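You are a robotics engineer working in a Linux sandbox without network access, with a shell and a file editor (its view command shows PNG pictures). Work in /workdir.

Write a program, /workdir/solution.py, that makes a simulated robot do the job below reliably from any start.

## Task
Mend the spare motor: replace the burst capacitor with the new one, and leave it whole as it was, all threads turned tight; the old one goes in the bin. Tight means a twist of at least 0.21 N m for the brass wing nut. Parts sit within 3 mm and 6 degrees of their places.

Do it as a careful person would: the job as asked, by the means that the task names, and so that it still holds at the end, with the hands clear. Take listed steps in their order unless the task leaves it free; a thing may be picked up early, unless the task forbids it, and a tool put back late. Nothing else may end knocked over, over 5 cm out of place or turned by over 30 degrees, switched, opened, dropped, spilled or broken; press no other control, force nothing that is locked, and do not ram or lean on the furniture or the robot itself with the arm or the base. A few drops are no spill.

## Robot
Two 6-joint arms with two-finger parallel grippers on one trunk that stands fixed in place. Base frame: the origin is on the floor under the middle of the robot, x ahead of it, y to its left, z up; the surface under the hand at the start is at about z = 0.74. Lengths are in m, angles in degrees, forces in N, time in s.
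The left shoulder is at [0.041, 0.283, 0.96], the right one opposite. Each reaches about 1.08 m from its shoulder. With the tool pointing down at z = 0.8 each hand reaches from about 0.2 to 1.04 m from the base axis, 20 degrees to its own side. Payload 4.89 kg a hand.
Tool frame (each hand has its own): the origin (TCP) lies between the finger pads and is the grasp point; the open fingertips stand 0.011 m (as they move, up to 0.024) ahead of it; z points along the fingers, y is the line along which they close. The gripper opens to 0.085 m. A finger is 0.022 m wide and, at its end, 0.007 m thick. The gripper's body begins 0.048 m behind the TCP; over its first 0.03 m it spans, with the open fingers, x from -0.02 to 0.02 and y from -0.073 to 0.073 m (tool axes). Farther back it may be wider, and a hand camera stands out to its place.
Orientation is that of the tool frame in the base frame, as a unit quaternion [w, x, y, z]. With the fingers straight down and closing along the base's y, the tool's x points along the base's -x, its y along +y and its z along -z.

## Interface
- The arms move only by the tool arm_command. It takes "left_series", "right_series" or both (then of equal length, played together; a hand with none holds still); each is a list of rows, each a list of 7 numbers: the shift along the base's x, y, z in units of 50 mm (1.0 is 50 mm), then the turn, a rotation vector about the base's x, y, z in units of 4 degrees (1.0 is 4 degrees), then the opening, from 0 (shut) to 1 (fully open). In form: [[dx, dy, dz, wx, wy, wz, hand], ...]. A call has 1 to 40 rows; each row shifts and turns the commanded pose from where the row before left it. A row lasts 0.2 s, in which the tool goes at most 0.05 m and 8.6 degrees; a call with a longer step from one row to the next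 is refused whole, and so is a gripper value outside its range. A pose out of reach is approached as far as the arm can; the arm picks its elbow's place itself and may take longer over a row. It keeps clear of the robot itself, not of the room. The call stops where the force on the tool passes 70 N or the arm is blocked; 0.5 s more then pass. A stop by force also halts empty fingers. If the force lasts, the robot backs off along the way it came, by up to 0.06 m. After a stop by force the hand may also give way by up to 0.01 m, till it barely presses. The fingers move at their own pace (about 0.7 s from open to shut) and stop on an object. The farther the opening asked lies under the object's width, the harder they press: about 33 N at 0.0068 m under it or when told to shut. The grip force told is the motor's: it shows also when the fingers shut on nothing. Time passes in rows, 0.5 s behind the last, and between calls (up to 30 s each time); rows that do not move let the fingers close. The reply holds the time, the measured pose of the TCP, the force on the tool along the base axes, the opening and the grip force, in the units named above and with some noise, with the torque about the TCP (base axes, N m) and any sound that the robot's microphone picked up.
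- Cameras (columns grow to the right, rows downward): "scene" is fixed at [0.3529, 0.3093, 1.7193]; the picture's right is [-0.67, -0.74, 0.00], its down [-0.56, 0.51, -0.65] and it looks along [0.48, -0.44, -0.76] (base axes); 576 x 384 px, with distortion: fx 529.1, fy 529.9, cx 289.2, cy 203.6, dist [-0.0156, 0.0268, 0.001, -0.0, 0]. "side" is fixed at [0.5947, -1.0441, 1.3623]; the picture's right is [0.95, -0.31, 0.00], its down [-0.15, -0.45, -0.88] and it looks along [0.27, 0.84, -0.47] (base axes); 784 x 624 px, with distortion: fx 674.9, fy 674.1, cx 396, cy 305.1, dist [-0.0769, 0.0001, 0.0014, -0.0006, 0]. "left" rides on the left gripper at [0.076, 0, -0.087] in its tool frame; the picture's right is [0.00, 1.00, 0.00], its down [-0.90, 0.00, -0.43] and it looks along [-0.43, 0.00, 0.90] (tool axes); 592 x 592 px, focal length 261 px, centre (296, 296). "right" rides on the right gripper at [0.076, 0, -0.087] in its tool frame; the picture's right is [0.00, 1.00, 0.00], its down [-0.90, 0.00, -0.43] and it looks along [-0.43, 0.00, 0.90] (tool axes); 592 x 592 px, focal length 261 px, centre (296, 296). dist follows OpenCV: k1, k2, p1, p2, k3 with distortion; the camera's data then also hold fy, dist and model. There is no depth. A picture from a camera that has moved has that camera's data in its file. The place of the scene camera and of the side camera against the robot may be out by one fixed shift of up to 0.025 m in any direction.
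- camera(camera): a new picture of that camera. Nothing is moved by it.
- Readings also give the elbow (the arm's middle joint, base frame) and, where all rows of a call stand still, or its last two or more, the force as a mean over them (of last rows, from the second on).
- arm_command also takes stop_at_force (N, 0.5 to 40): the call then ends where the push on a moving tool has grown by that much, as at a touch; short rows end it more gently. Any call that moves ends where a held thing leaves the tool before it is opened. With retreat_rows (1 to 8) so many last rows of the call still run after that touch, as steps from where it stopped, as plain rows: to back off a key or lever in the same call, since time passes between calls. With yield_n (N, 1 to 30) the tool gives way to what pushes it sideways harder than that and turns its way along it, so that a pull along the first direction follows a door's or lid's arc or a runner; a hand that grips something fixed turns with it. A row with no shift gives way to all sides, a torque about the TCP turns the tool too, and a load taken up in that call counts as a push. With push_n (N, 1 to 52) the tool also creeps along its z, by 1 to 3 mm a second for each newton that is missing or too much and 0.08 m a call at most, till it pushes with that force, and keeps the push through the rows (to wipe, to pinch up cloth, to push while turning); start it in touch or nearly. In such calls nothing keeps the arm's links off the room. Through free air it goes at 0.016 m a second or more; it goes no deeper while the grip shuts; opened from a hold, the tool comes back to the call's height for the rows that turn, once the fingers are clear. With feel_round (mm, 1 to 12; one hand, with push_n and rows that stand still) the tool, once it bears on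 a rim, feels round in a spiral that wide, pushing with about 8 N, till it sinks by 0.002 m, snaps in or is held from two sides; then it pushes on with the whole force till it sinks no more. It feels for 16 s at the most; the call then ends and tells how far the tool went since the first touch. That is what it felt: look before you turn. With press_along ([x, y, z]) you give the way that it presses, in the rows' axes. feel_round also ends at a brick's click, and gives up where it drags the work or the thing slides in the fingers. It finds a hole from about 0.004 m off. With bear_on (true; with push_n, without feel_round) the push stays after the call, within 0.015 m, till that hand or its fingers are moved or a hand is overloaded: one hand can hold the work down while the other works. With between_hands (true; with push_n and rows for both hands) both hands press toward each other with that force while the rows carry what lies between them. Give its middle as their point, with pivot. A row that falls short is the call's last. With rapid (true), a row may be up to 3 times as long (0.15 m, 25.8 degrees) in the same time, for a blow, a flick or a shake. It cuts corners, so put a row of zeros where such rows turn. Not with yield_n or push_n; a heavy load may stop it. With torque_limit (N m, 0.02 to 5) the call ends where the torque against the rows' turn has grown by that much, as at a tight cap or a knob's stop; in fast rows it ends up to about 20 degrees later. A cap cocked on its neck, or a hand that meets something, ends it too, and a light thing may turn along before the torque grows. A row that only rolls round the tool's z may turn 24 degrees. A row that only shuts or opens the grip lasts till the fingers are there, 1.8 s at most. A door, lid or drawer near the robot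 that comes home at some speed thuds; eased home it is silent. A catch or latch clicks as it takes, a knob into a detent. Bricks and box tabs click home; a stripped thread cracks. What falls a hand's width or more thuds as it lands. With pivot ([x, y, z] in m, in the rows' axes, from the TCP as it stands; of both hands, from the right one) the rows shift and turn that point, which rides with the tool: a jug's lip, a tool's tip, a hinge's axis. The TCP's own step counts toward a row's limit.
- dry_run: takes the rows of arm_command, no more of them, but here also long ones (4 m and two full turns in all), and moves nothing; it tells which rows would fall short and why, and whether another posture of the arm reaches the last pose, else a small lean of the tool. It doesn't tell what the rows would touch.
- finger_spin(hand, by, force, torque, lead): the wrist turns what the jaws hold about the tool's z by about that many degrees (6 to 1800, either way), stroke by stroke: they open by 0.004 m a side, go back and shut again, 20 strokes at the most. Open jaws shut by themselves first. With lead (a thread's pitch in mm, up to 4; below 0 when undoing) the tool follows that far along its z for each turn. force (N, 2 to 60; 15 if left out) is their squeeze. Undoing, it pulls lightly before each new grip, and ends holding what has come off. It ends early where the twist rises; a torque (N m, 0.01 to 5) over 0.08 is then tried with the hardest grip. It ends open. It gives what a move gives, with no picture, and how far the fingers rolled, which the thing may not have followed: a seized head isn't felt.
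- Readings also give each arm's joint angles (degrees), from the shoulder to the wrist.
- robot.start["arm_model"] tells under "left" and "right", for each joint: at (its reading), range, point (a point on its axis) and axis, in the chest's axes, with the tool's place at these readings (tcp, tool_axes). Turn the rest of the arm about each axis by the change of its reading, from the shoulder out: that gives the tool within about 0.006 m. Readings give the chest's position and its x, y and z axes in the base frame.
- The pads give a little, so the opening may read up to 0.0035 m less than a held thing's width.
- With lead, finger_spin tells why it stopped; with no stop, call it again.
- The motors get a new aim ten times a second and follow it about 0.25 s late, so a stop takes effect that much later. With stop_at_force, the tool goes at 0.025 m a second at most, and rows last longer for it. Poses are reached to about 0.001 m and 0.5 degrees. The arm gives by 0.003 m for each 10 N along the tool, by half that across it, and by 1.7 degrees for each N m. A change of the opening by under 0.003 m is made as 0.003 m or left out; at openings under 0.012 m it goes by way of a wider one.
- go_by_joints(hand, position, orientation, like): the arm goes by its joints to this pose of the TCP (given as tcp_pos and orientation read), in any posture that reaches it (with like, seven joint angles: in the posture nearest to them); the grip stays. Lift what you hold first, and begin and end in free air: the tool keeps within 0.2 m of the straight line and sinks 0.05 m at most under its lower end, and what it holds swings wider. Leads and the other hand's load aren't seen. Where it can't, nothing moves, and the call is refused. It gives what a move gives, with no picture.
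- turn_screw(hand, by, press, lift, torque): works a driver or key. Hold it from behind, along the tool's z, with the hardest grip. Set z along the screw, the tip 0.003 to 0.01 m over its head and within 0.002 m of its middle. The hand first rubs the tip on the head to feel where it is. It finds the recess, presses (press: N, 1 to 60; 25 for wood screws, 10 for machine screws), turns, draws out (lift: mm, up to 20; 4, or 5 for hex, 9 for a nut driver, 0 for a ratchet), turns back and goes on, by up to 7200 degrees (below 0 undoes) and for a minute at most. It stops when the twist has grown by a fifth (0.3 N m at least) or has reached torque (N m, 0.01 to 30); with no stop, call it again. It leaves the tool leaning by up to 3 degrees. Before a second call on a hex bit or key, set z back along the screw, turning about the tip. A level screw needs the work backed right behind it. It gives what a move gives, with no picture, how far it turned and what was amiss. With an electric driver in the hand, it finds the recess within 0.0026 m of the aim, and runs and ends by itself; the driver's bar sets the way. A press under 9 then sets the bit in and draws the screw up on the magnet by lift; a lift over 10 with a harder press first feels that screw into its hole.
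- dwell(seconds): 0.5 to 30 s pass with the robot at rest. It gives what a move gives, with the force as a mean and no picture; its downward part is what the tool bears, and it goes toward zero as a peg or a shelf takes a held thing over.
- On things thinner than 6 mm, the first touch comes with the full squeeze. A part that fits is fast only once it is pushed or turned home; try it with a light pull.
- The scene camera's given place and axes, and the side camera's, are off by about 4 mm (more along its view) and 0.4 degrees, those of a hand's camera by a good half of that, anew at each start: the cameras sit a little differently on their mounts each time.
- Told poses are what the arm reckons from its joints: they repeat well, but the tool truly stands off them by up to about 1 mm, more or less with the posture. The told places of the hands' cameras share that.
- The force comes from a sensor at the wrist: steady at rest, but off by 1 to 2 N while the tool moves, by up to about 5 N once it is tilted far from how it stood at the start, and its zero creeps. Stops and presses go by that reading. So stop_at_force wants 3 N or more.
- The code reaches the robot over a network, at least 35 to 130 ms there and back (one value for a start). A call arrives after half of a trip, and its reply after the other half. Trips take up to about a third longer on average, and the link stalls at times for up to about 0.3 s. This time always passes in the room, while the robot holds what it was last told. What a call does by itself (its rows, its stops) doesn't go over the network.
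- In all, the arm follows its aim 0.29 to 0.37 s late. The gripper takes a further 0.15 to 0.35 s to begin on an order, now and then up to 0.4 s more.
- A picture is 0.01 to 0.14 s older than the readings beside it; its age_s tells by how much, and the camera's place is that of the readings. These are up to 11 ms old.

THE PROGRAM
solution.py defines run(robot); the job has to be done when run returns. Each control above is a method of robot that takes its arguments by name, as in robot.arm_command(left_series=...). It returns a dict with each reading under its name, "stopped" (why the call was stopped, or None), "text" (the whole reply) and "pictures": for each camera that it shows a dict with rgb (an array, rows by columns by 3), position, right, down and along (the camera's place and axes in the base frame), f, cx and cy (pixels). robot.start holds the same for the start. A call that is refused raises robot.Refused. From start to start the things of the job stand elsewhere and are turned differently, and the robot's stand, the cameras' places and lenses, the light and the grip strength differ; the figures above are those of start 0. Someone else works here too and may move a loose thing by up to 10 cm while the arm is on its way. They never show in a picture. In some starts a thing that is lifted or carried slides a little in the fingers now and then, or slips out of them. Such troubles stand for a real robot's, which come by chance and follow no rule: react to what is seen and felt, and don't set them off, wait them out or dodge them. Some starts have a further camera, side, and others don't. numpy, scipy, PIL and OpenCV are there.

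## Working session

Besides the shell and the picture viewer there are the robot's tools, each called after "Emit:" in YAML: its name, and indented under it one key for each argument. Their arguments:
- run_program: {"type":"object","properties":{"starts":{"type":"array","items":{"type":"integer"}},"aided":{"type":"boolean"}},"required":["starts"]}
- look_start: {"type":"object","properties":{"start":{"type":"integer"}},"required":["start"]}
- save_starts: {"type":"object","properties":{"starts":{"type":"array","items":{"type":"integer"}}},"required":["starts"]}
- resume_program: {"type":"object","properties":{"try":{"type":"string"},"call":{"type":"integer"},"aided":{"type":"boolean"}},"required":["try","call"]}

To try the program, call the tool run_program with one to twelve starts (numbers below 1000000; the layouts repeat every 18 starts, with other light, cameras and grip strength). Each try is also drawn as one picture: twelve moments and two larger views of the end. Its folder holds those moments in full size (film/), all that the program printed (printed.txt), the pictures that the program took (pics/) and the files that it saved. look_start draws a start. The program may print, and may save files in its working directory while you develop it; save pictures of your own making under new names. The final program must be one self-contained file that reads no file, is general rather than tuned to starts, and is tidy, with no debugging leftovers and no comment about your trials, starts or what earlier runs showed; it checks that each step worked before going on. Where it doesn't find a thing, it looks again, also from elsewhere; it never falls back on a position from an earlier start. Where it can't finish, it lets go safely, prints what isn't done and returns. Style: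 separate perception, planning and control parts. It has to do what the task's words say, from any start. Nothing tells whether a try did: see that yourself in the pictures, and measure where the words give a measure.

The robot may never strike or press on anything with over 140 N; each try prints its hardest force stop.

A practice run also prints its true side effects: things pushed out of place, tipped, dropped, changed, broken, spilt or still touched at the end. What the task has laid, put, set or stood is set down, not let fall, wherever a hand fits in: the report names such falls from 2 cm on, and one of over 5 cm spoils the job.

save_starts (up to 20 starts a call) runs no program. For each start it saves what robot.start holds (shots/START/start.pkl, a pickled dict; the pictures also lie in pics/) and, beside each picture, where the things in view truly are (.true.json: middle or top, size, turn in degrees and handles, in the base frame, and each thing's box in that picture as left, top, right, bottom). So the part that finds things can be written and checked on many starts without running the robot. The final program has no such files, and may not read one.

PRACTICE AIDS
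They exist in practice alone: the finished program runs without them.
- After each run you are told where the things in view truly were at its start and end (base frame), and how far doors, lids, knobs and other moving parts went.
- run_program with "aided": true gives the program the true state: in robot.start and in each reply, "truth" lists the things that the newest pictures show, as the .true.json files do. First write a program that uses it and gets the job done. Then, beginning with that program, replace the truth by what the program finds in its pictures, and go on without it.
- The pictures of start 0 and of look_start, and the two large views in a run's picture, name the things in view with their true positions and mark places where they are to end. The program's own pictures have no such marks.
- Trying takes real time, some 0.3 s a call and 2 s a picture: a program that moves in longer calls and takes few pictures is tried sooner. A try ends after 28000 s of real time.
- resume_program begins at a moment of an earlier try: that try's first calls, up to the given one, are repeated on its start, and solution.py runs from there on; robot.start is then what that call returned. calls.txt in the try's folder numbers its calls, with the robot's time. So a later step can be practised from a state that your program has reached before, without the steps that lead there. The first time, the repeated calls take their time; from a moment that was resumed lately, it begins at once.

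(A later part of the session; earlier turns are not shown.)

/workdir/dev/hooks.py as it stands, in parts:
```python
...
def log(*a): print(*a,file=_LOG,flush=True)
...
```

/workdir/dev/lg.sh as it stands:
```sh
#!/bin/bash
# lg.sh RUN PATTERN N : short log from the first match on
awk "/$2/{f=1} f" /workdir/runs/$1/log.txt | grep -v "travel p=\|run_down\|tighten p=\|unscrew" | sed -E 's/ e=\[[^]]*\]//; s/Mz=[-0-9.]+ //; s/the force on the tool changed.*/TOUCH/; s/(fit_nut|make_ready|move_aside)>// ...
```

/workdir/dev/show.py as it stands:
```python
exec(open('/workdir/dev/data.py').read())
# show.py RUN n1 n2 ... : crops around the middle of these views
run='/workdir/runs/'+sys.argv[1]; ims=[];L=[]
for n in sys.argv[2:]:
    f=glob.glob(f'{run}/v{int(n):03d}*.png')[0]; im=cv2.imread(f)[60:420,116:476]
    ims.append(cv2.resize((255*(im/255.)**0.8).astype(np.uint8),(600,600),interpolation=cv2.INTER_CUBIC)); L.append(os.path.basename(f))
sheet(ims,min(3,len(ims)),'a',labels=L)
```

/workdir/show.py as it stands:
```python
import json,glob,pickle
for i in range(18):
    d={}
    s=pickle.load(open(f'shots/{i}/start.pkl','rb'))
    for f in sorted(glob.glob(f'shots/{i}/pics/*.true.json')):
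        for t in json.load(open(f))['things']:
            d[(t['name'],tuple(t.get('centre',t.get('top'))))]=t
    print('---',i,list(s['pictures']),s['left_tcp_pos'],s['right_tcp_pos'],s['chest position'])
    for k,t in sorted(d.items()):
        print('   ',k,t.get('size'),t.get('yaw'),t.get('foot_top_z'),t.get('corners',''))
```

Emit:
run_program:
  starts: [244,245,246,247,248,249,250,251,252,253,254,255]
  aided: true

```text
start 244: the program ran to its end; ended at 1298 s after 537 calls; force stops 0; side effects: none; picture: runs/054_start244/film.png
truly, at the start (base frame, m): new capacitor middle [0.726, -0.028, 0.789], turned -70.0 degrees; green terminal hood middle [0.805, 0.0, 0.881], turned -90.0 degrees; brass wing nut middle [0.805, 0.056, 0.9], turned -90.0 degrees; brass wing nut middle [0.805, -0.056, 0.9], turned -90.0 degrees; burst capacitor middle [0.803, 0.0, 0.813], turned -90.0 degrees; scrap tray top [0.905, 0.336, 0.744], turned -71.0 degrees; green motor lead middle [0.86, -0.055, 0.829]; black motor lead middle [0.86, 0.054, 0.829]
truly, at the end (base frame, m): new capacitor middle [0.803, -0.001, 0.813], turned -90.0 degrees; green terminal hood middle [0.806, -0.001, 0.881], turned -90.0 degrees; brass wing nut middle [0.805, 0.056, 0.9], turned 45.0 degrees; brass wing nut middle [0.805, -0.056, 0.9], turned -97.0 degrees; burst capacitor middle [0.904, 0.335, 0.793], turned -90.0 degrees; scrap tray top [0.905, 0.336, 0.744], turned -71.0 degrees

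start 245: the program ran to its end; ended at 841 s after 322 calls; force stops 1, the hardest at 77 N; side effects: none; picture: runs/054_start245/film.png
truly, at the start (base frame, m): new capacitor middle [0.731, 0.033, 0.789], turned 160.0 degrees; green terminal hood middle [0.855, 0.0, 0.881], turned -90.0 degrees; brass wing nut middle [0.855, 0.056, 0.9], turned -90.0 degrees; brass wing nut middle [0.855, -0.056, 0.9], turned -90.0 degrees; burst capacitor middle [0.853, 0.0, 0.813], turned -90.0 degrees; scrap tray top [0.928, 0.32, 0.744], turned -111.0 degrees
truly, at the end (base frame, m): new capacitor middle [0.796, 0.225, 0.789], turned 43.0 degrees; green terminal hood middle [0.781, -0.277, 0.773], turned -110.0 degrees; black push-on terminal middle [0.865, 0.131, 0.774], turned -105.0 degrees; green push-on terminal middle [0.865, -0.132, 0.774], turned -75.0 degrees; brass wing nut middle [0.745, 0.168, 0.749], turned 0.0 degrees; brass wing nut middle [0.733, -0.109, 0.749], turned -180.0 degrees; burst capacitor middle [0.926, 0.322, 0.793], turned -90.0 degrees; scrap tray top [0.928, 0.32, 0.744], turned -111.0 degrees; black motor lead middle [0.933, 0.089, 0.791]; bin middle [0.928, 0.32, 0.765], turned -111.0 degrees
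  trouble: the new capacitor slipped out of the fingers 656
  trouble: the jaws missed the new capacitor 774
  trouble: the left hand was stopped in row 14 (left hand): the force on the tool passed its limit at 77 N (the readings  798
  trouble: the left hand was stopped in row 6 (left hand): the force on the tool changed by as much as was asked (hand on 801
  trouble: the left hand was stopped in row 7 (left hand): the force on the tool changed by as much as was asked (hand on 803
  trouble: the left hand was stopped in row 7 (left hand): the force on the tool changed by as much as was asked (hand on 806
Stopped because the left hand was stopped in row 7 (left hand): the force on the tool changed by as much as was asked (hand on the other arm); the commanded pose now lies on the row's line, as far along as the tool got. Not done: seat the new capacitor; push on the right terminal; push on the left terminal; put the hood back; tighten the right wing nut; tighten the left wing nut; check that both wing nuts stay tight.
  trouble: the left hand was stopped in row 7 (left hand): the force on the tool changed by as much as was asked (hand on 808
  trouble: the left hand was stopped in row 5 (left hand): the force on the tool changed by as much as was asked (hand on 823

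start 246: the program ran to its end; ended at 1345 s after 538 calls; force stops 0; side effects: none; picture: runs/054_start246/film.png
truly, at the start (base frame, m): new capacitor middle [0.884, -0.492, 0.789], turned -114.0 degrees; green terminal hood middle [0.855, -0.15, 0.881], turned -90.0 degrees; brass wing nut middle [0.855, -0.094, 0.9], turned -90.0 degrees; brass wing nut middle [0.855, -0.206, 0.9], turned -90.0 degrees; burst capacitor middle [0.853, -0.15, 0.813], turned -90.0 degrees; scrap tray top [0.799, 0.121, 0.744], turned -104.0 degrees
truly, at the end (base frame, m): new capacitor middle [0.853, -0.15, 0.813], turned -90.0 degrees; green terminal hood middle [0.855, -0.15, 0.881], turned -90.0 degrees; black push-on terminal middle [0.855, -0.138, 0.866], turned -90.0 degrees; green push-on terminal middle [0.855, -0.162, 0.866], turned -90.0 degrees; brass wing nut middle [0.855, -0.094, 0.9], turned 79.0 degrees; brass wing nut middle [0.855, -0.206, 0.9], turned -108.0 degrees; burst capacitor middle [0.798, 0.123, 0.793], turned -135.0 degrees; scrap tray top [0.799, 0.121, 0.744], turned -104.0 degrees

start 247: the program ran to its end; ended at 1615 s after 630 calls; force stops 0; side effects: none; picture: runs/054_start247/film.png
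truly, at the start (base frame, m): new capacitor middle [0.691, -0.275, 0.789], turned -169.0 degrees; green terminal hood middle [0.755, -0.05, 0.881], turned -90.0 degrees; brass wing nut middle [0.755, 0.006, 0.9], turned -90.0 degrees; brass wing nut middle [0.755, -0.106, 0.9], turned -90.0 degrees; burst capacitor middle [0.753, -0.05, 0.813], turned -90.0 degrees; scrap tray top [0.797, 0.296, 0.744], turned -99.0 degrees; green motor lead middle [0.81, -0.105, 0.829]
truly, at the end (base frame, m): new capacitor middle [0.753, -0.05, 0.813], turned -90.0 degrees; green terminal hood middle [0.754, -0.049, 0.881], turned -90.0 degrees; brass wing nut middle [0.755, 0.006, 0.9], turned 42.0 degrees; brass wing nut middle [0.755, -0.106, 0.9], turned 84.0 degrees; burst capacitor middle [0.797, 0.296, 0.793], turned -90.0 degrees; scrap tray top [0.797, 0.296, 0.744], turned -99.0 degrees
  trouble: the new capacitor slipped out of the fingers 623
  trouble: the right wing nut slipped out of the fingers 1106

start 248: the program ran to its end; ended at 1035 s after 395 calls; force stops 0; side effects: none; picture: runs/054_start248/film.png
truly, at the start (base frame, m): new capacitor middle [0.816, -0.417, 0.789], turned 102.0 degrees; green terminal hood middle [0.805, -0.1, 0.881], turned -90.0 degrees; brass wing nut middle [0.805, -0.044, 0.9], turned -90.0 degrees; brass wing nut middle [0.805, -0.156, 0.9], turned -90.0 degrees; burst capacitor middle [0.803, -0.1, 0.813], turned -90.0 degrees; scrap tray top [0.913, 0.185, 0.744], turned -116.0 degrees
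truly, at the end (base frame, m): new capacitor middle [0.816, -0.417, 0.789], turned 102.0 degrees; green terminal hood middle [0.694, -0.364, 0.773], turned -90.0 degrees; black push-on terminal middle [0.816, 0.031, 0.774], turned -105.0 degrees; green push-on terminal middle [0.815, -0.232, 0.774], turned -75.0 degrees; brass wing nut middle [0.684, 0.008, 0.749], turned 179.0 degrees; brass wing nut middle [0.718, -0.193, 0.749], turned -99.0 degrees; burst capacitor middle [0.684, -0.1, 0.789], turned 143.0 degrees; scrap tray top [0.913, 0.185, 0.744], turned -116.0 degrees
  trouble: the right wing nut slipped out of the fingers 232
  trouble: the burst capacitor slipped out of the fingers 543
  trouble: the bin is not where it was 616
  trouble: the burst capacitor slipped out of the fingers 711
  trouble: the bin is not where it was 786
  trouble: the burst capacitor slipped out of the fingers 876
  trouble: the bin is not where it was 1006
Stopped because the bin is not where it was. Not done: put the burst capacitor in the bin; seat the new capacitor; push on the right terminal; push on the left terminal; put the hood back; tighten the right wing nut; tighten the left wing nut; check that both wing nuts stay tight.

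start 249: the program ran to its end; ended at 1462 s after 582 calls; force stops 0; side effects: none; picture: runs/054_start249/film.png
truly, at the start (base frame, m): new capacitor middle [0.86, -0.283, 0.789], turned 135.0 degrees; green terminal hood middle [0.855, -0.05, 0.881], turned -90.0 degrees; brass wing nut middle [0.855, 0.006, 0.9], turned -90.0 degrees; brass wing nut middle [0.855, -0.106, 0.9], turned -90.0 degrees; burst capacitor middle [0.853, -0.05, 0.813], turned -90.0 degrees; scrap tray top [0.873, 0.293, 0.744], turned -67.0 degrees
truly, at the end (base frame, m): new capacitor middle [0.853, -0.05, 0.813], turned -90.0 degrees; green terminal hood middle [0.855, -0.05, 0.881], turned -90.0 degrees; brass wing nut middle [0.855, 0.006, 0.9], turned 40.0 degrees; brass wing nut middle [0.855, -0.106, 0.9], turned -105.0 degrees; burst capacitor middle [0.873, 0.293, 0.793], turned -90.0 degrees; scrap tray top [0.873, 0.293, 0.744], turned -67.0 degrees
  trouble: the left wing nut slipped out of the fingers 1074

start 250: the program ran to its end; ended at 1375 s after 539 calls; force stops 0; side effects: none; picture: runs/054_start250/film.png
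truly, at the start (base frame, m): new capacitor middle [0.691, -0.168, 0.789], turned 101.0 degrees; green terminal hood middle [0.805, 0.0, 0.881], turned -90.0 degrees; brass wing nut middle [0.805, 0.056, 0.9], turned -90.0 degrees; brass wing nut middle [0.805, -0.056, 0.9], turned -90.0 degrees; burst capacitor middle [0.803, 0.0, 0.813], turned -90.0 degrees; scrap tray top [0.932, 0.327, 0.744], turned -105.0 degrees
truly, at the end (base frame, m): new capacitor middle [0.803, 0.0, 0.813], turned -90.0 degrees; green terminal hood middle [0.805, 0.001, 0.881], turned -90.0 degrees; brass wing nut middle [0.805, 0.056, 0.9], turned 45.0 degrees; brass wing nut middle [0.805, -0.056, 0.9], turned -98.0 degrees; burst capacitor middle [0.944, 0.332, 0.793], turned -91.0 degrees; scrap tray top [0.932, 0.327, 0.744], turned -105.0 degrees

start 251: the program ran to its end; ended at 1342 s after 543 calls; force stops 0; side effects: none; picture: runs/054_start251/film.png
truly, at the start (base frame, m): new capacitor middle [0.855, -0.218, 0.789], turned -103.0 degrees; green terminal hood middle [0.855, 0.05, 0.881], turned -90.0 degrees; brass wing nut middle [0.855, 0.106, 0.9], turned -90.0 degrees; brass wing nut middle [0.855, -0.006, 0.9], turned -90.0 degrees; burst capacitor middle [0.853, 0.05, 0.813], turned -90.0 degrees; scrap tray top [0.868, 0.364, 0.744], turned -96.0 degrees
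truly, at the end (base frame, m): new capacitor middle [0.853, 0.05, 0.813], turned -89.0 degrees; green terminal hood middle [0.855, 0.049, 0.881], turned -90.0 degrees; brass wing nut middle [0.855, 0.106, 0.9], turned 49.0 degrees; brass wing nut middle [0.855, -0.006, 0.9], turned -92.0 degrees; burst capacitor middle [0.868, 0.363, 0.793], turned -90.0 degrees; scrap tray top [0.868, 0.364, 0.744], turned -96.0 degrees

start 252: the program ran to its end; ended at 1361 s after 525 calls; force stops 0; side effects: none; picture: runs/054_start252/film.png
truly, at the start (base frame, m): new capacitor middle [0.775, -0.314, 0.789], turned -133.0 degrees; green terminal hood middle [0.855, -0.1, 0.881], turned -90.0 degrees; brass wing nut middle [0.855, -0.044, 0.9], turned -90.0 degrees; brass wing nut middle [0.855, -0.156, 0.9], turned -90.0 degrees; burst capacitor middle [0.853, -0.1, 0.813], turned -90.0 degrees; scrap tray top [0.88, 0.193, 0.744], turned -54.0 degrees
truly, at the end (base frame, m): new capacitor middle [0.853, -0.1, 0.813], turned -90.0 degrees; green terminal hood middle [0.855, -0.099, 0.881], turned -90.0 degrees; brass wing nut middle [0.855, -0.044, 0.9], turned -95.0 degrees; brass wing nut middle [0.855, -0.156, 0.9], turned -104.0 degrees; burst capacitor middle [0.88, 0.191, 0.793], turned -45.0 degrees; scrap tray top [0.88, 0.193, 0.744], turned -54.0 degrees

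start 253: the program ran to its end; ended at 1416 s after 566 calls; force stops 0; side effects: none; picture: runs/054_start253/film.png
truly, at the start (base frame, m): new capacitor middle [0.736, -0.424, 0.789], turned 159.0 degrees; green terminal hood middle [0.855, -0.1, 0.881], turned -90.0 degrees; brass wing nut middle [0.855, -0.044, 0.9], turned -90.0 degrees; brass wing nut middle [0.855, -0.156, 0.9], turned -90.0 degrees; burst capacitor middle [0.853, -0.1, 0.813], turned -90.0 degrees; scrap tray top [0.835, 0.188, 0.744], turned -117.0 degrees
truly, at the end (base frame, m): new capacitor middle [0.853, -0.1, 0.813], turned -90.0 degrees; green terminal hood middle [0.855, -0.101, 0.881], turned -90.0 degrees; brass wing nut middle [0.855, -0.044, 0.9], turned 79.0 degrees; brass wing nut middle [0.855, -0.156, 0.9], turned -104.0 degrees; burst capacitor middle [0.835, 0.188, 0.793], turned -90.0 degrees; scrap tray top [0.835, 0.188, 0.744], turned -117.0 degrees
  trouble: the new capacitor slipped out of the fingers 626

start 254: the program ran to its end; ended at 1345 s after 550 calls; force stops 0; side effects: none; picture: runs/054_start254/film.png
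truly, at the start (base frame, m): new capacitor middle [0.748, -0.175, 0.789], turned -61.0 degrees; green terminal hood middle [0.755, 0.0, 0.881], turned -90.0 degrees; brass wing nut middle [0.755, 0.056, 0.9], turned -90.0 degrees; brass wing nut middle [0.755, -0.056, 0.9], turned -90.0 degrees; burst capacitor middle [0.753, 0.0, 0.813], turned -90.0 degrees; scrap tray top [0.809, 0.324, 0.744], turned -87.0 degrees
truly, at the end (base frame, m): new capacitor middle [0.753, 0.0, 0.813], turned -89.0 degrees; green terminal hood middle [0.755, -0.001, 0.881], turned -90.0 degrees; brass wing nut middle [0.755, 0.056, 0.9], turned 47.0 degrees; brass wing nut middle [0.755, -0.056, 0.9], turned -97.0 degrees; burst capacitor middle [0.808, 0.324, 0.793], turned -90.0 degrees; scrap tray top [0.809, 0.324, 0.744], turned -87.0 degrees

start 255: the program ran to its end; ended at 1370 s after 539 calls; force stops 0; side effects: none; picture: runs/054_start255/film.png
truly, at the start (base frame, m): new capacitor middle [0.647, -0.218, 0.789], turned 30.0 degrees; green terminal hood middle [0.755, -0.15, 0.881], turned -90.0 degrees; brass wing nut middle [0.755, -0.094, 0.9], turned -90.0 degrees; brass wing nut middle [0.755, -0.206, 0.9], turned -90.0 degrees; burst capacitor middle [0.753, -0.15, 0.813], turned -90.0 degrees; scrap tray top [0.689, 0.131, 0.744], turned -62.0 degrees; bin middle [0.689, 0.131, 0.765], turned -62.0 degrees
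truly, at the end (base frame, m): new capacitor middle [0.753, -0.15, 0.813], turned -90.0 degrees; green terminal hood middle [0.755, -0.15, 0.881], turned -90.0 degrees; black push-on terminal middle [0.755, -0.138, 0.866], turned -90.0 degrees; green push-on terminal middle [0.755, -0.162, 0.866], turned -90.0 degrees; brass wing nut middle [0.755, -0.094, 0.9], turned -100.0 degrees; brass wing nut middle [0.755, -0.206, 0.9], turned -112.0 degrees; burst capacitor middle [0.701, 0.129, 0.793], turned -90.0 degrees; scrap tray top [0.689, 0.131, 0.744], turned -62.0 degrees; green motor lead middle [0.812, -0.2, 0.824]
```

```bash
cd /workdir && awk '/STEP 8/{f=1} f' runs/054_start245/log.txt | sed -E 's/ e=\[[^]]*\]//; s/Mz=[-0-9.]+ //; s/the force on the tool changed.*/TOUCH/; s/(fit_nut|make_ready|move_aside)>//g' | cut -c1-170 | head -75
```

```text
STEP 8 seat the new capacitor call 232 state 8
608 l seat_new>examine>examine>views_of>travel p=[745.3  57.4 922.7] yaw=59.8 lean=[ 0. -0.] F=[-0.1, -0.1, 0.0] w=84.8   
  LOOK 036_l_seat_new-examine new capacitor [([0.731, 0.033, 0.789], 160.0, 0)]
613 l seat_new>examine>examine>views_of>travel p=[745.4   3.1 922.8] yaw=-59.7 lean=[ 0.  -0.2] F=[0.0, 0.0, -0.2] w=84.8   
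  LOOK 037_l_seat_new-examine new capacitor [([0.731, 0.033, 0.789], 160.0, 0)]
  find new capacitor (0.015, 0.015) [730.2  30.2 741.2] y-0.3 t0 [0.55] 0.1s ERR [-0.1 -0.9  1.2] 109.7
618 l seat_new>find_key>views_of>travel p=[736.1  47.9 901. ] yaw=-110.0 lean=[-0.2 -0.1] F=[-0.1, 0.0, 0.1] w=84.8   
  LOOK 038_l_seat_new-find_key new capacitor [([0.731, 0.033, 0.789], 160.0, 0)]
623 l seat_new>find_key>views_of>travel p=[711.2  29.8 900.7] yaw=0.1 lean=[ 0.1 -0.1] F=[0.0, -0.2, 0.0] w=84.8   
  LOOK 039_l_seat_new-find_key new capacitor [([0.731, 0.033, 0.789], 160.0, 0)]
627 l seat_new>find_key>views_of>travel p=[736.   11.8 900.7] yaw=109.8 lean=[-0.1  0.2] F=[-0.6, 0.0, 0.2] w=84.8   
  LOOK 040_l_seat_new-find_key new capacitor [([0.731, 0.033, 0.789], 160.0, 0)]
  adjusted new capacitor [730.1  30.  741.2] y-0.3 t0 [0.54] 0.2s ERR [-0.2 -1.1  1.2] 109.7
  key [730.1  30.  741.2] y-110.3 t0 2.81
634 l seat_new>take>grip>use>withdraw>travel p=[ 500.1  329.3 1119.7] yaw=0.2 lean=[0.1 0.1] F=[0.2, -0.3, 0.1] w=84.8   
643 r seat_new>take>grip>travel p=[730.3  29.7 869.8] yaw=-20.0 lean=[-0.1  0. ] F=[-0.4, 0.7, 0.5] w=62.4   
  LOOK 041_r_seat_new-grip new capacitor [([0.731, 0.033, 0.789], 160.0, 0)]
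  adjusted new capacitor [729.3  31.2 741.2] y-110.6 t0 [0.67] 0.1s ERR [-1.   0.1  1.2] -0.6
644 r seat_new>take>grip p=[729.4  30.6 844.9] yaw=-20.5 lean=[-0.1  0. ] F=[-0.1, 0.4, 0.2] w=62.4   
647 r seat_new>take>grip>creep p=[729.3  30.4 824.5] yaw=-20.5 lean=[-0.1  0. ] F=[-0.5, 0.8, 0.7] w=62.4   
648 r seat_new>take>grip>creep p=[729.3  31.5 825.6] yaw=-20.5 lean=[-0.1  0. ] F=[-0.4, 0.7, -0.2] w=62.4   
650 r seat_new>take>grip>set_jaws p=[729.3  31.5 825.8] yaw=-20.5 lean=[-0.1  0. ] F=[-0.8, 0.7, 0.2] w=44.8   
652 r seat_new>insert>lift p=[729.4  31.4 845.1] yaw=-20.5 lean=[-0.1  0. ] F=[-0.7, 0.7, -2.1] w=44.8 h=-5.1  
655 r seat_new>insert>bring>travel p=[759.   23.8 869.2] yaw=5.4 lean=[ 0. -0.] F=[-0.3, 0.6, 0.2] w=0.0 h=19.0  the held thing left the tool; the commanded pose is now t
656 r seat_new>insert>bring>travel p=[759.   23.8 869.3] yaw=5.4 lean=[ 0. -0.] F=[-0.4, 0.7, 0.0] w=0.0 h=19.1  
  TROUBLE the new capacitor slipped out of the fingers
659 r recover>back_off p=[758.6  23.8 909.2] yaw=5.4 lean=[ 0. -0.] F=[-0.1, 0.8, 0.0] w=0.0   
STEP 8 seat the new capacitor call 253 state 28
664 r seat_new>examine>examine>views_of>use_nearest>use>withdraw>travel p=[ 499.2 -330.1 1119.3] yaw=0.1 lean=[-0.   0.2] F=[0.3, 0.7, -0.4] w=85.1   
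671 l seat_new>examine>examine>views_of>travel p=[774.6  50.1 922.7] yaw=60.3 lean=[-0.   0.3] F=[-0.2, -0.1, -0.2] w=84.8   
  LOOK 042_l_seat_new-examine new capacitor [([0.695, 0.088, 0.761], -144.0, 90)]
676 l seat_new>examine>examine>views_of>travel p=[774.6  -4.1 922.5] yaw=-59.9 lean=[ 0.3 -0.2] F=[0.0, 0.3, 0.2] w=84.8   
  LOOK 043_l_seat_new-examine new capacitor [([0.695, 0.088, 0.761], -144.0, 90)]
  find new capacitor (0.015, 0.015) None [0.0, 0.08, 0.05, 0.01, 0.07, 0.06, 0.02, 0.18] 3.0s 
  find new capacitor (0.13, 0.13) [723.4  47.3 764.1] y114.7 t90 [0.3, 0.21, 0.1, 0.12, 0.13, 0.08, 0.3, 0.21, 0.11, 0.1, 0.14, 0.08, 0.33, 0.25] 7.2s ERR [-1.4 -0.3  3.8
691 l seat_new>examine>examine>views_of>travel p=[710.4 113.1 897.2] yaw=59.8 lean=[-0.1 -0.2] F=[-0.2, -0.4, 0.1] w=84.8   
  LOOK 044_l_seat_new-examine new capacitor [([0.695, 0.088, 0.761], -144.0, 90)]
696 l seat_new>examine>examine>views_of>travel p=[710.8  58.9 897.6] yaw=-59.8 lean=[-0.   0.2] F=[-0.7, 0.5, -0.3] w=84.8   
  LOOK 045_l_seat_new-examine new capacitor [([0.695, 0.088, 0.761], -144.0, 90)]
  find new capacitor (0.015, 0.015) [671.1 118.3 763.4] y-52.8 t89 [0.16, 0.58] 0.5s ERR [ 3.5 -7.   3.6] 1.2
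698 l seat_new>examine>examine>tell_sides_apart>views_of>travel p=[676.5 111.3 864.6] yaw=-53.9 lean=[-0.1  0.2] F=[-0.2, -0.2, 0.1] w=84.8   
  LOOK 046_l_seat_new-tell_sides_apart new capacitor [([0.695, 0.088, 0.761], -144.0, 90)]
710 l seat_new>carry_off>grip>use>withdraw>travel p=[ 500.   330.1 1119.8] yaw=-0.2 lean=[-0.2  0. ] F=[0.2, 0.1, -0.6] w=84.8   
719 r seat_new>carry_off>grip>travel p=[667.6 121.2 893.9] yaw=126.2 lean=[-24.1 -18. ] F=[-1.6, -0.5, 1.2] w=62.4   
722 r seat_new>carry_off>grip>travel p=[667.7 121.5 810.2] yaw=126.2 lean=[-24.5 -17.6] F=[-1.4, -0.3, 1.5] w=62.4   
  LOOK 047_r_seat_new-grip new capacitor [([0.695, 0.088, 0.761], -144.0, 90)]
  adjusted new capacitor [723.   48.1 764.2] y125.7 t91 [0.44] 0.1s ERR [-1.9  0.5  3.5] 179.7
723 r seat_new>carry_off>grip p=[674.3 112.2 789.1] yaw=126.7 lean=[-24.2 -17.8] F=[-1.7, 0.3, 1.4] w=62.4   
725 r seat_new>carry_off>grip>creep p=[680.7 104.2 771.5] yaw=126.7 lean=[-24.2 -17.8] F=[-1.8, 0.3, 1.4] w=62.4   
726 r seat_new>carry_off>grip>creep p=[680.5 103.9 772.7] yaw=126.6 lean=[-23.9 -18.1] F=[-1.6, -0.3, 1.0] w=62.4   
728 r seat_new>carry_off>grip>creep p=[681.2 105.1 772.6] yaw=126.7 lean=[-24.3 -17.7] F=[-1.7, -0.7, 1.1] w=62.4   
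730 r seat_new>carry_off>grip>set_jaws p=[681.2 105.1 772.7] yaw=126.7 lean=[-24.3 -17.7] F=[-1.3, -1.3, 1.8] w=44.5   
733 r seat_new>carry_off>lift p=[681.6 104.7 791.7] yaw=126.7 lean=[-24.1 -17.9] F=[-1.6, -0.5, -1.2] w=44.5 h=17.5  
742 r seat_new>carry_off>park>set_down>bring>travel p=[785.5 226.4 834.9] yaw=0.1 lean=[  0.2 -60.3] F=[-3.3, -3.2, 0.3] w=44.5 h=-1.3  
  LOOK 048_r_seat_new-bring new capacitor [([0.797, 0.225, 0.813], 43.0, 1)]
  held new capacitor [-0.1  0.8  0.7] 0.9 [0.34, 0.42] 0.1s ERR [-0.4  0.   0. ] -134.4
744 r seat_new>carry_off>park>set_down>bring>creep p=[784.6 226.1 826.6] yaw=1.1 lean=[  0.3 -60.3] F=[-3.3, -2.3, 0.4] w=44.5 h=-9.8  
745 r seat_new>carry_off>park>set_down>bring>creep p=[782.7 228.  827.9] yaw=0.7 lean=[ -0.5 -60.7] F=[-3.5, -2.3, 0.0] w=44.5 h=-8.5  
747 r seat_new>carry_off>park>set_down>bring>creep p=[783.6 227.5 827.2] yaw=1.1 lean=[  0.3 -60.3] F=[-3.7, -2.0, 0.2] w=44.5 h=-9.2  
749 r seat_new>carry_off>park>set_down>lower p=[783.8 227.3 810.7] yaw=1.1 lean=[  0.3 -60.3] F=[-3.8, -2.5, 2.2] w=44.5 h=-25.7  TOUCH
750 r seat_new>carry_off>park>set_down>let_go>set_jaws p=[783.8 227.3 810.6] yaw=1.1 lean=[  0.3 -60.3] F=[-3.9, -2.6, 1.8] w=62.1   
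753 r seat_new>carry_off>park>set_down>let_go>back_off p=[748.7 227.1 830.2] yaw=1.1 lean=[  0.3 -60.3] F=[-3.7, -2.2, 1.0] w=62.1   
755 r seat_new>examine>examine>views_of>use_nearest>use>withdraw>travel p=[748.9 227.3 993.5] yaw=1.1 lean=[  0.3 -60.2] F=[-3.4, -2.4, 0.2] w=85.1   
756 l seat_new>examine>examine>views_of>travel p=[ 500.1  330.  1119.8] yaw=-0.2 lean=[-0.2  0. ] F=[0.2, 0.1, -0.3] w=84.8   
  LOOK 049_l_seat_new-examine new capacitor [([0.796, 0.225, 0.789], 43.0, 0)]
758 l seat_new>examine>examine>views_of>travel p=[ 500.1  330.  1119.8] yaw=-0.2 lean=[-0.2  0. ] F=[0.2, -0.1, -0.6] w=84.8   
  LOOK 050_l_seat_new-examine new capacitor [([0.796, 0.225, 0.789], 43.0, 0)]
  find new capacitor (0.015, 0.015) [795.  227.1 741.5] y-2.1 t0 [0.46] 0.1s ERR [0.3 0.6 1.5] -135.1
760 l seat_new>find_key>views_of>travel p=[ 500.1  330.  1119.8] yaw=-0.2 lean=[-0.2  0. ] F=[0.2, -0.1, -0.3] w=84.8   
  LOOK 051_l_seat_new-find_key new capacitor [([0.796, 0.225, 0.789], 43.0, 0)]
761 l seat_new>find_key>views_of>travel p=[ 500.1  330.  1119.8] yaw=-0.2 lean=[-0.2  0. ] F=[0.1, -0.2, -0.6] w=84.8   
  LOOK 052_l_seat_new-find_key new capacitor [([0.796, 0.225, 0.789], 43.0, 0)]
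762 l seat_new>find_key>views_of>travel p=[ 500.1  330.  1119.8] yaw=-0.2 lean=[-0.2  0. ] F=[0.1, -0.2, -0.5] w=84.8   
  LOOK 053_l_seat_new-find_key new capacitor [([0.796, 0.225, 0.789], 43.0, 0)]
  adjusted new capacitor [794.7 227.1 741.5] y-2.1 t0 [0.46] 0.1s ERR [0.  0.7 1.5] -135.1
```

```bash
cd /workdir && dev/lg.sh 054_start248 "STEP 7" 42 200
```

```text
STEP 7 put the burst capacitor in the bin call 210 state 7
  LOOK 031_l_scrap_old-examine bin [([0.913, 0.185, 0.744], -116.0, None)]
  LOOK 032_l_scrap_old-examine bin [([0.913, 0.185, 0.744], -116.0, None)]
  find bin (0.015, 0.015) [913.4 185.9 737.9] y64.2 t0 [0.61] 0.2s ERR [ 0.4  0.9 -2.1] 0.2
525 l scrap_old>take>grip p=[805.  -99.3 868.7] yaw=-89.9 lean=[-8.  -0.1] F=[0.2, 0.0, 1.1] w=62.4   
528 l scrap_old>take>grip>creep p=[805.  -99.5 849. ] yaw=-89.9 lean=[-8.  -0.1] F=[0.1, 0.1, 0.5] w=62.4   
529 l scrap_old>take>grip>creep p=[804.  -98.6 848.2] yaw=-90.4 lean=[-8.  -0.1] F=[0.3, -0.4, 0.3] w=62.4   
530 l scrap_old>take>grip>creep p=[805.4 -98.4 848.6] yaw=-89.9 lean=[-7.9 -0.1] F=[0.4, -0.6, 0.2] w=62.4   
532 l scrap_old>take>grip>set_jaws p=[805.  -98.9 848.7] yaw=-89.9 lean=[-8.  -0.1] F=[-0.1, -0.2, 0.3] w=44.8   
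535 l scrap_old>lift p=[805.2 -99.  880. ] yaw=-89.9 lean=[-7.9 -0. ] F=[0.2, -0.2, -1.0] w=44.8 h=31.3  
  TROUBLE the burst capacitor slipped out of the fingers
545 l recover>back_off p=[790.8 129.2 931.5] yaw=-89.9 lean=[-7.9 -0. ] F=[-0.2, -0.3, 0.2] w=0.0   
STEP 7 put the burst capacitor in the bin call 224 state 27
  LOOK 033_l_scrap_old-examine bin [([0.913, 0.185, 0.744], -116.0, None)]
  LOOK 034_l_scrap_old-examine bin [([0.913, 0.185, 0.744], -116.0, None)]
  find bin (0.015, 0.015) [913.4 185.8 738. ] y64.2 t0 [0.63] 0.2s ERR [ 0.4  0.8 -2. ] 0.2
  LOOK 035_l_scrap_old-examine burst capacitor [([0.769, 0.118, 0.789], -93.0, 0)]
  LOOK 036_l_scrap_old-examine burst capacitor [([0.769, 0.118, 0.789], -93.0, 0)]
  find burst capacitor (0.015, 0.015) [770.6 119.3 738.5] y1.1 t1 [0.25, 0.16, 0.45, 0.28, 0.2, 0.58, 0.6, 0.2] 6.3s ERR [-0.1  0.6 -1.5] 4.1
  LOOK 037_l_scrap_old-examine burst capacitor [([0.769, 0.118, 0.789], -93.0, 0)]
  LOOK 038_l_scrap_old-examine burst capacitor [([0.769, 0.118, 0.789], -93.0, 0)]
  LOOK 039_l_scrap_old-examine burst capacitor [([0.769, 0.118, 0.789], -93.0, 0)]
  find burst capacitor (0.015, 0.015) [770.6 118.2 738.9] y-2.6 t0 [0.52, 0.25, 0.44, 0.4, 0.23, 0.53, 0.54, 0.31] 6.4s ERR [-0.1  0.1 -1.2] 0.4
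  LOOK 040_l_scrap_old-examine burst capacitor [([0.769, 0.118, 0.789], -93.0, 0)]
  LOOK 041_l_scrap_old-grip burst capacitor [([0.769, 0.118, 0.789], -93.0, 0)]
  adjusted burst capacitor [770.5 117.4 738.9] y-2.4 t0 [0.49] 0.1s ERR [-0.1 -0.6 -1.2] 0.6
602 l scrap_old>take>grip p=[771.7 117.9 843.3] yaw=-92.5 lean=[0.3 0.6] F=[0.4, -0.1, 0.1] w=62.1   
604 l scrap_old>take>grip>creep p=[771.8 117.8 823.1] yaw=-92.5 lean=[0.3 0.6] F=[0.0, 0.1, 0.3] w=62.1   
606 l scrap_old>take>grip>creep p=[771.1 116.9 823.2] yaw=-92.5 lean=[0.3 0.6] F=[0.1, 0.1, 0.1] w=62.1   
608 l scrap_old>take>grip>set_jaws p=[770.8 117.  823.3] yaw=-92.4 lean=[0.1 0.4] F=[0.1, -0.2, 0.6] w=44.8   
610 l scrap_old>lift p=[771.  117.  843.1] yaw=-92.4 lean=[0.  0.3] F=[-0.1, 0.0, -1.4] w=44.8 h=-5.9  
  LOOK 042_l_scrap_old-bring burst capacitor [([0.911, 0.186, 0.856], -91.0, 1)]
  held burst capacitor [ 0.1 -0.1 -0.4] 0.2 [0.55, 0.55] 0.1s ERR [ 0.1 -0.5 -0.7] 0.7
616 l scrap_old>bring>creep p=[913.4 185.6 882. ] yaw=-90.2 lean=[-0.3 -0.2] F=[0.0, 0.1, -1.2] w=44.8 h=33.4  
  find bin (0.12, 0.12) None [0.25, 0.07, 0.29, 0.06] 0.3s 
  TROUBLE the bin is not where it was
618 l recover>lift p=[913.6 185.5 901.7] yaw=-90.2 lean=[-0.3 -0.2] F=[0.3, 0.0, -1.2] w=44.8 h=53.1  
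  LOOK 043_l_recover burst capacitor [([0.912, 0.186, 0.867], -91.0, 1)]
  held burst capacitor [ 0.1 -0.  -0.1] 0.1 [0.56, 0.56] 0.2s ERR [-0.5 -0.3 -0.3] 0.9
  LOOK 044_l_recover-bring burst capacitor [([0.682, -0.102, 0.843], 0.0, 0)]
  held burst capacitor [ 0.   0.1 -0. ] 0.1 [0.49, 0.49] 0.2s ERR [ 0.4  0.2 -0. ] 0.6
628 l recover>park>set_down>bring>creep p=[682.6 -99.4 869.1] yaw=0.6 lean=[-0.2 -0.3] F=[-0.2, -0.2, -0.9] w=44.8 h=20.6  
```

```bash
cd /workdir && grep -h "find bin (0.12" runs/0[4-5]*/log.txt | sed -E 's/.*\[([0-9., ]+)\] [0-9.]+s.*/\1/' | python -c "
import sys
print(sorted(max(map(float,l.split(','))) for l in sys.stdin if l[0].isdigit()))"; sed -n '278,292p' runs/054_start245/calls.txt | cut -c1-260; ls runs/054_start245 | grep -v "^v\|^state"; python dev/show.py 054_start248 42 32
```

```text
[0.0, 0.0, 0.12, 0.28, 0.29, 0.29, 0.3, 0.31, 0.34, 0.34, 0.35, 0.35, 0.36, 0.36, 0.36, 0.36, 0.37, 0.37, 0.37, 0.37, 0.37, 0.37, 0.37, 0.37, 0.37, 0.38, 0.38, 0.38, 0.38, 0.38, 0.38, 0.38, 0.39, 0.39, 0.39, 0.4, 0.4, 0.4, 0.4, 0.41, 0.41, 0.41, 0.42, 0.42, 0.43, 0.43, 0.44, 0.45, 0.46, 0.46, 0.46, 0.47, 0.47, 0.5, 0.52, 0.57]
278 745.4 s arm_command
279 746.8 s arm_command
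280 749.0 s arm_command
281 750.5 s arm_command
282 753.2 s arm_command
283 755.1 s arm_command
284 756.3 s arm_command
285 756.4 s camera
286 757.6 s arm_command
287 757.6 s camera
288 759.9 s arm_command
289 759.9 s camera
290 761.2 s arm_command
291 761.2 s camera
292 762.5 s arm_command
calls.txt
film
film.png
log.txt
pics
printed.txt
solution.py
```

View /workdir/v/a.png

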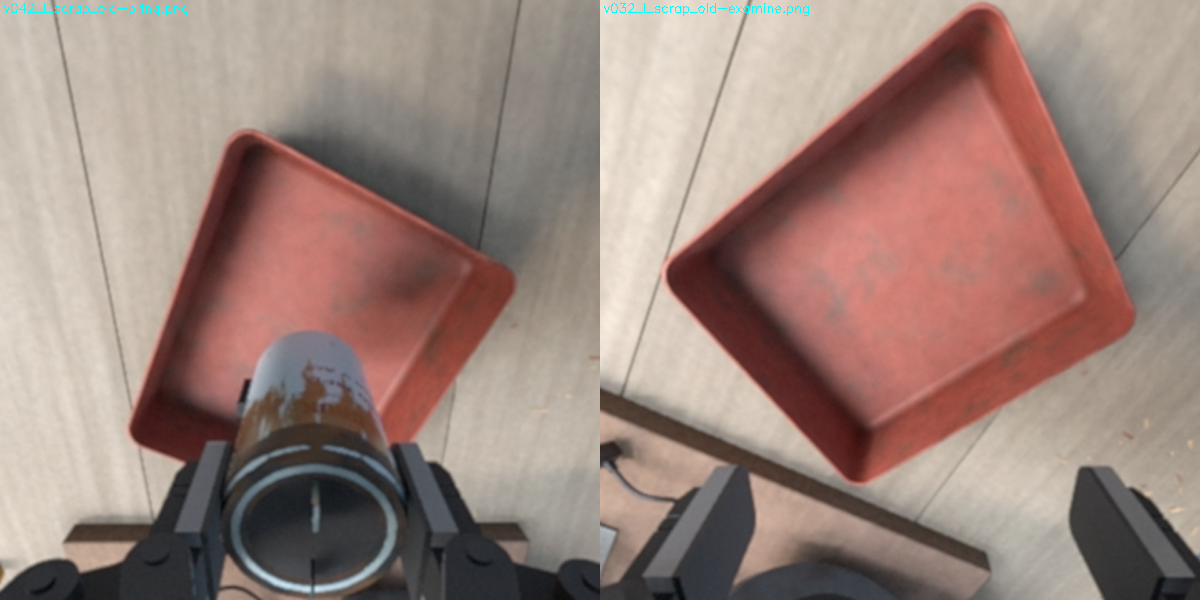

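View /workdir/runs/054_start245/film.png

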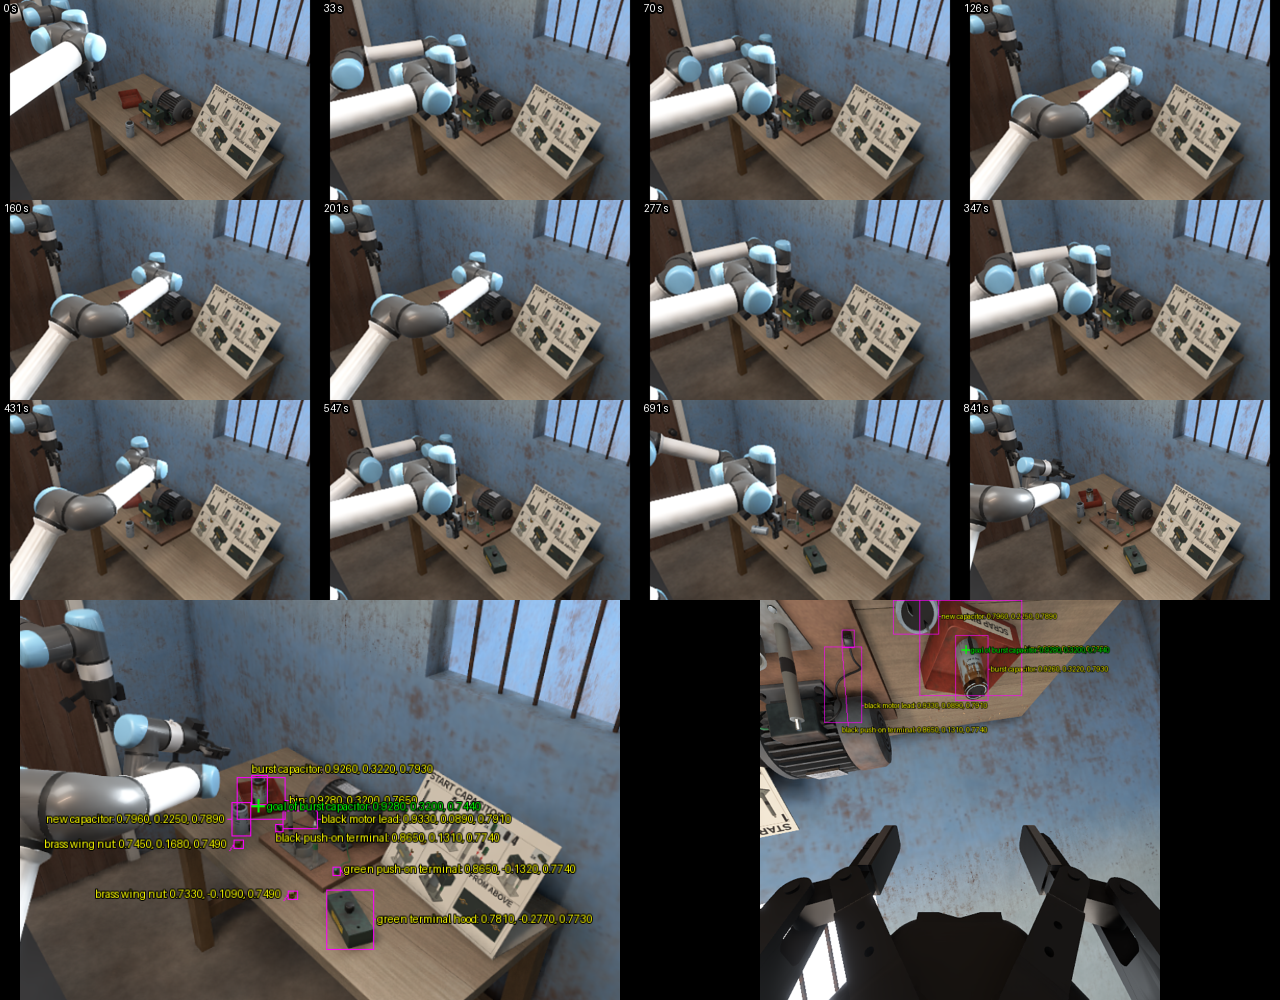

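```bash
cd /workdir && cp solution.py dev/sol_054.py && cat > solution.py <<'E'
def run(robot):
    r=robot.arm_command(right_series=[[0,0,0.8,0,0,0,1]]*6+[[-0.4,-0.6,0,0,0,0,1]]*6)
    print(r['text']); print(repr(r['stopped']))
E
grep -l "find bin (0.12.*None" runs/0[4-5]*/log.txt
```

```text
runs/052_start228/log.txt
runs/052_start230/log.txt
runs/054_start248/log.txt
```

Emit:
resume_program:
  try: "054_start245"
  call: 282
  aided: true

```text
start 245: the program ran to its end; ended at 755 s after 1 calls; force stops 0; side effects: none; picture: runs/055_start245/film.png
truly, at the start (base frame, m): new capacitor middle [0.731, 0.033, 0.789], turned 160.0 degrees; green terminal hood middle [0.855, 0.0, 0.881], turned -90.0 degrees; brass wing nut middle [0.855, 0.056, 0.9], turned -90.0 degrees; brass wing nut middle [0.855, -0.056, 0.9], turned -90.0 degrees; burst capacitor middle [0.853, 0.0, 0.813], turned -90.0 degrees; scrap tray top [0.928, 0.32, 0.744], turned -111.0 degrees
truly, at the end (base frame, m): new capacitor middle [0.796, 0.225, 0.789], turned 43.0 degrees; green terminal hood middle [0.781, -0.277, 0.773], turned -110.0 degrees; black push-on terminal middle [0.865, 0.131, 0.774], turned -105.0 degrees; green push-on terminal middle [0.865, -0.132, 0.774], turned -75.0 degrees; brass wing nut middle [0.745, 0.168, 0.749], turned 0.0 degrees; brass wing nut middle [0.733, -0.109, 0.749], turned -180.0 degrees; burst capacitor middle [0.926, 0.322, 0.793], turned -90.0 degrees; scrap tray top [0.928, 0.32, 0.744], turned -111.0 degrees; black motor lead middle [0.933, 0.089, 0.791]; bin middle [0.928, 0.32, 0.765], turned -111.0 degrees; green motor lead middle [0.935, -0.09, 0.791]
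time: 755.0
left_tcp_pos: [0.5003, 0.3301, 1.1197]
left_orientation: [0.0, 0.002, 1.0, -0.002]
left_wrist_force: [0.0, -0.2, -0.4]
left_moment: [0.05, -0.02, 0.01]
left_width: 0.0848
left_grip_force: 0.0
left_joint angles: [-5.9, -8.5, 0.0, 101.2, 92.6, 89.8, -6.1]
left_elbow: [-0.0021, 0.407, 1.3801]
right_tcp_pos: [0.7493, 0.2275, 0.9932]
right_orientation: [0.502, -0.007, 0.865, -0.002]
right_wrist_force: [-3.5, -2.1, 0.8]
right_moment: [0.21, -0.17, 0.23]
right_width: 0.0851
right_grip_force: 0.0
right_joint angles: [43.9, 59.4, 0.0, 51.8, 162.9, 126.8, 24.6]
right_elbow: [0.3189, -0.161, 1.1761]
right hand out of reach, approached as far as the arm can: row 5 (row 5: the arm would meet the other arm; short by 0.037 m and 0.0 degrees)
right joints allow a turn about the tool's z of: [150.0, -190.0]
chest position: [-0.0001, -0.0, 0.96]
chest axes: [[1.0, 0.0, 0.0], [0.0, 1.0, 0.0], [0.0, 0.0, 1.0]]
None
```

View /workdir/start0/pics/000_side.png

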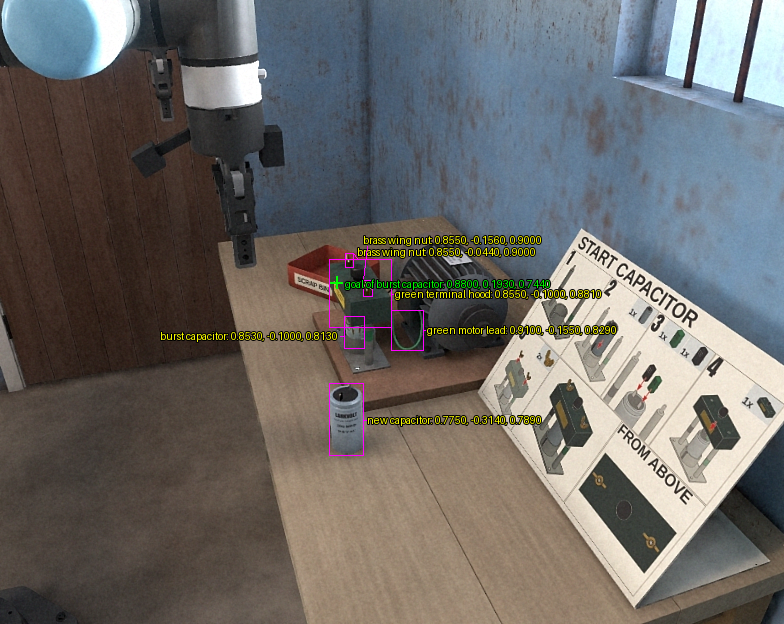

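```bash
cd /workdir && cat > dev/t47.py <<'E'
import glob,re,sys,numpy as np,collections
C=collections.Counter(); ex={}
for f in sorted(glob.glob('/workdir/runs/*/log.txt')):
    run=f.split('/')[-2]
    if int(run[:3])<int(sys.argv[1]): continue
    for l in open(f):
        m=re.match(r'(\d+) (\w) (\S*) p=\[([^]]*)\] e=\[([^]]*)\]',l)
        if not m: continue
        e=np.linalg.norm(np.array(m.group(5).split(),float))
        if e>3.5:
            k=('>'.join(m.group(3).split('>')[-2:]),'<6' if e<6 else '<10' if e<10 else '<20' if e<20 else 'big'); C[k]+=1; ex.setdefault(k,[]).append(f"{run[:3]}_{run[9:]}@{m.group(1)}")
for k,n in sorted(C.items()): print(k,n,ex[k][:4])
E
python dev/t47.py 40
```

```text
('bring>travel', '<10') 2 ['045_200@570', '045_200@576']
('bring>travel', '<6') 9 ['045_200@582', '045_200@588', '045_200@595', '045_200@601']
('fit_nut>run_down', '<6') 2 ['047_205@1266', '047_205@1425']
('grip>creep', 'big') 3 ['054_245@768', '054_245@769', '054_245@770']
('grip>set_jaws', '<6') 2 ['050_0@597', '054_247@1143']
('grip>set_jaws', 'big') 2 ['054_245@772', '054_245@774']
('grip>travel', '<6') 1 ['052_236@1405']
('grip>travel', 'big') 1 ['054_245@765']
('let_go>back_off', '<10') 12 ['045_201@789', '046_200@715', '047_205@670', '047_206@716']
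('let_go>back_off', '<20') 75 ['043_12@879', '043_12@920', '044_12@1322', '045_198@729']
('let_go>back_off', '<6') 10 ['041_6@745', '047_207@653', '047_208@656', '047_214@655']
('let_go>back_off', 'big') 1 ['054_247@960']
('let_go>set_jaws', '<6') 1 ['047_214@653']
('recover>back_off', '<6') 1 ['052_236@1408']
('remove_nut>lift', '<6') 2 ['041_9@374', '041_9@375']
('remove_nut>unscrew', '<6') 1 ['041_9@361']
('run_down>comes_free', '<6') 6 ['045_201@1170', '047_206@1108', '047_207@1150', '047_212@1060']
('run_down>regrip_nut', '<10') 2 ['047_205@1259', '047_205@1417']
('run_down>regrip_nut', '<6') 11 ['045_202@927', '047_205@1098', '047_205@1538', '047_207@1131']
('take>grip', 'big') 1 ['054_245@767']
('unscrew>comes_free', '<6') 81 ['041_6@318', '041_8@218', '041_9@182', '041_9@300']
('views_of>travel', '<20') 2 ['054_245@784', '054_245@788']
('views_of>travel', '<6') 1 ['054_245@793']
('views_of>travel', 'big') 6 ['054_245@756', '054_245@758', '054_245@760', '054_245@761']
('withdraw>travel', 'big') 1 ['054_245@755']
```

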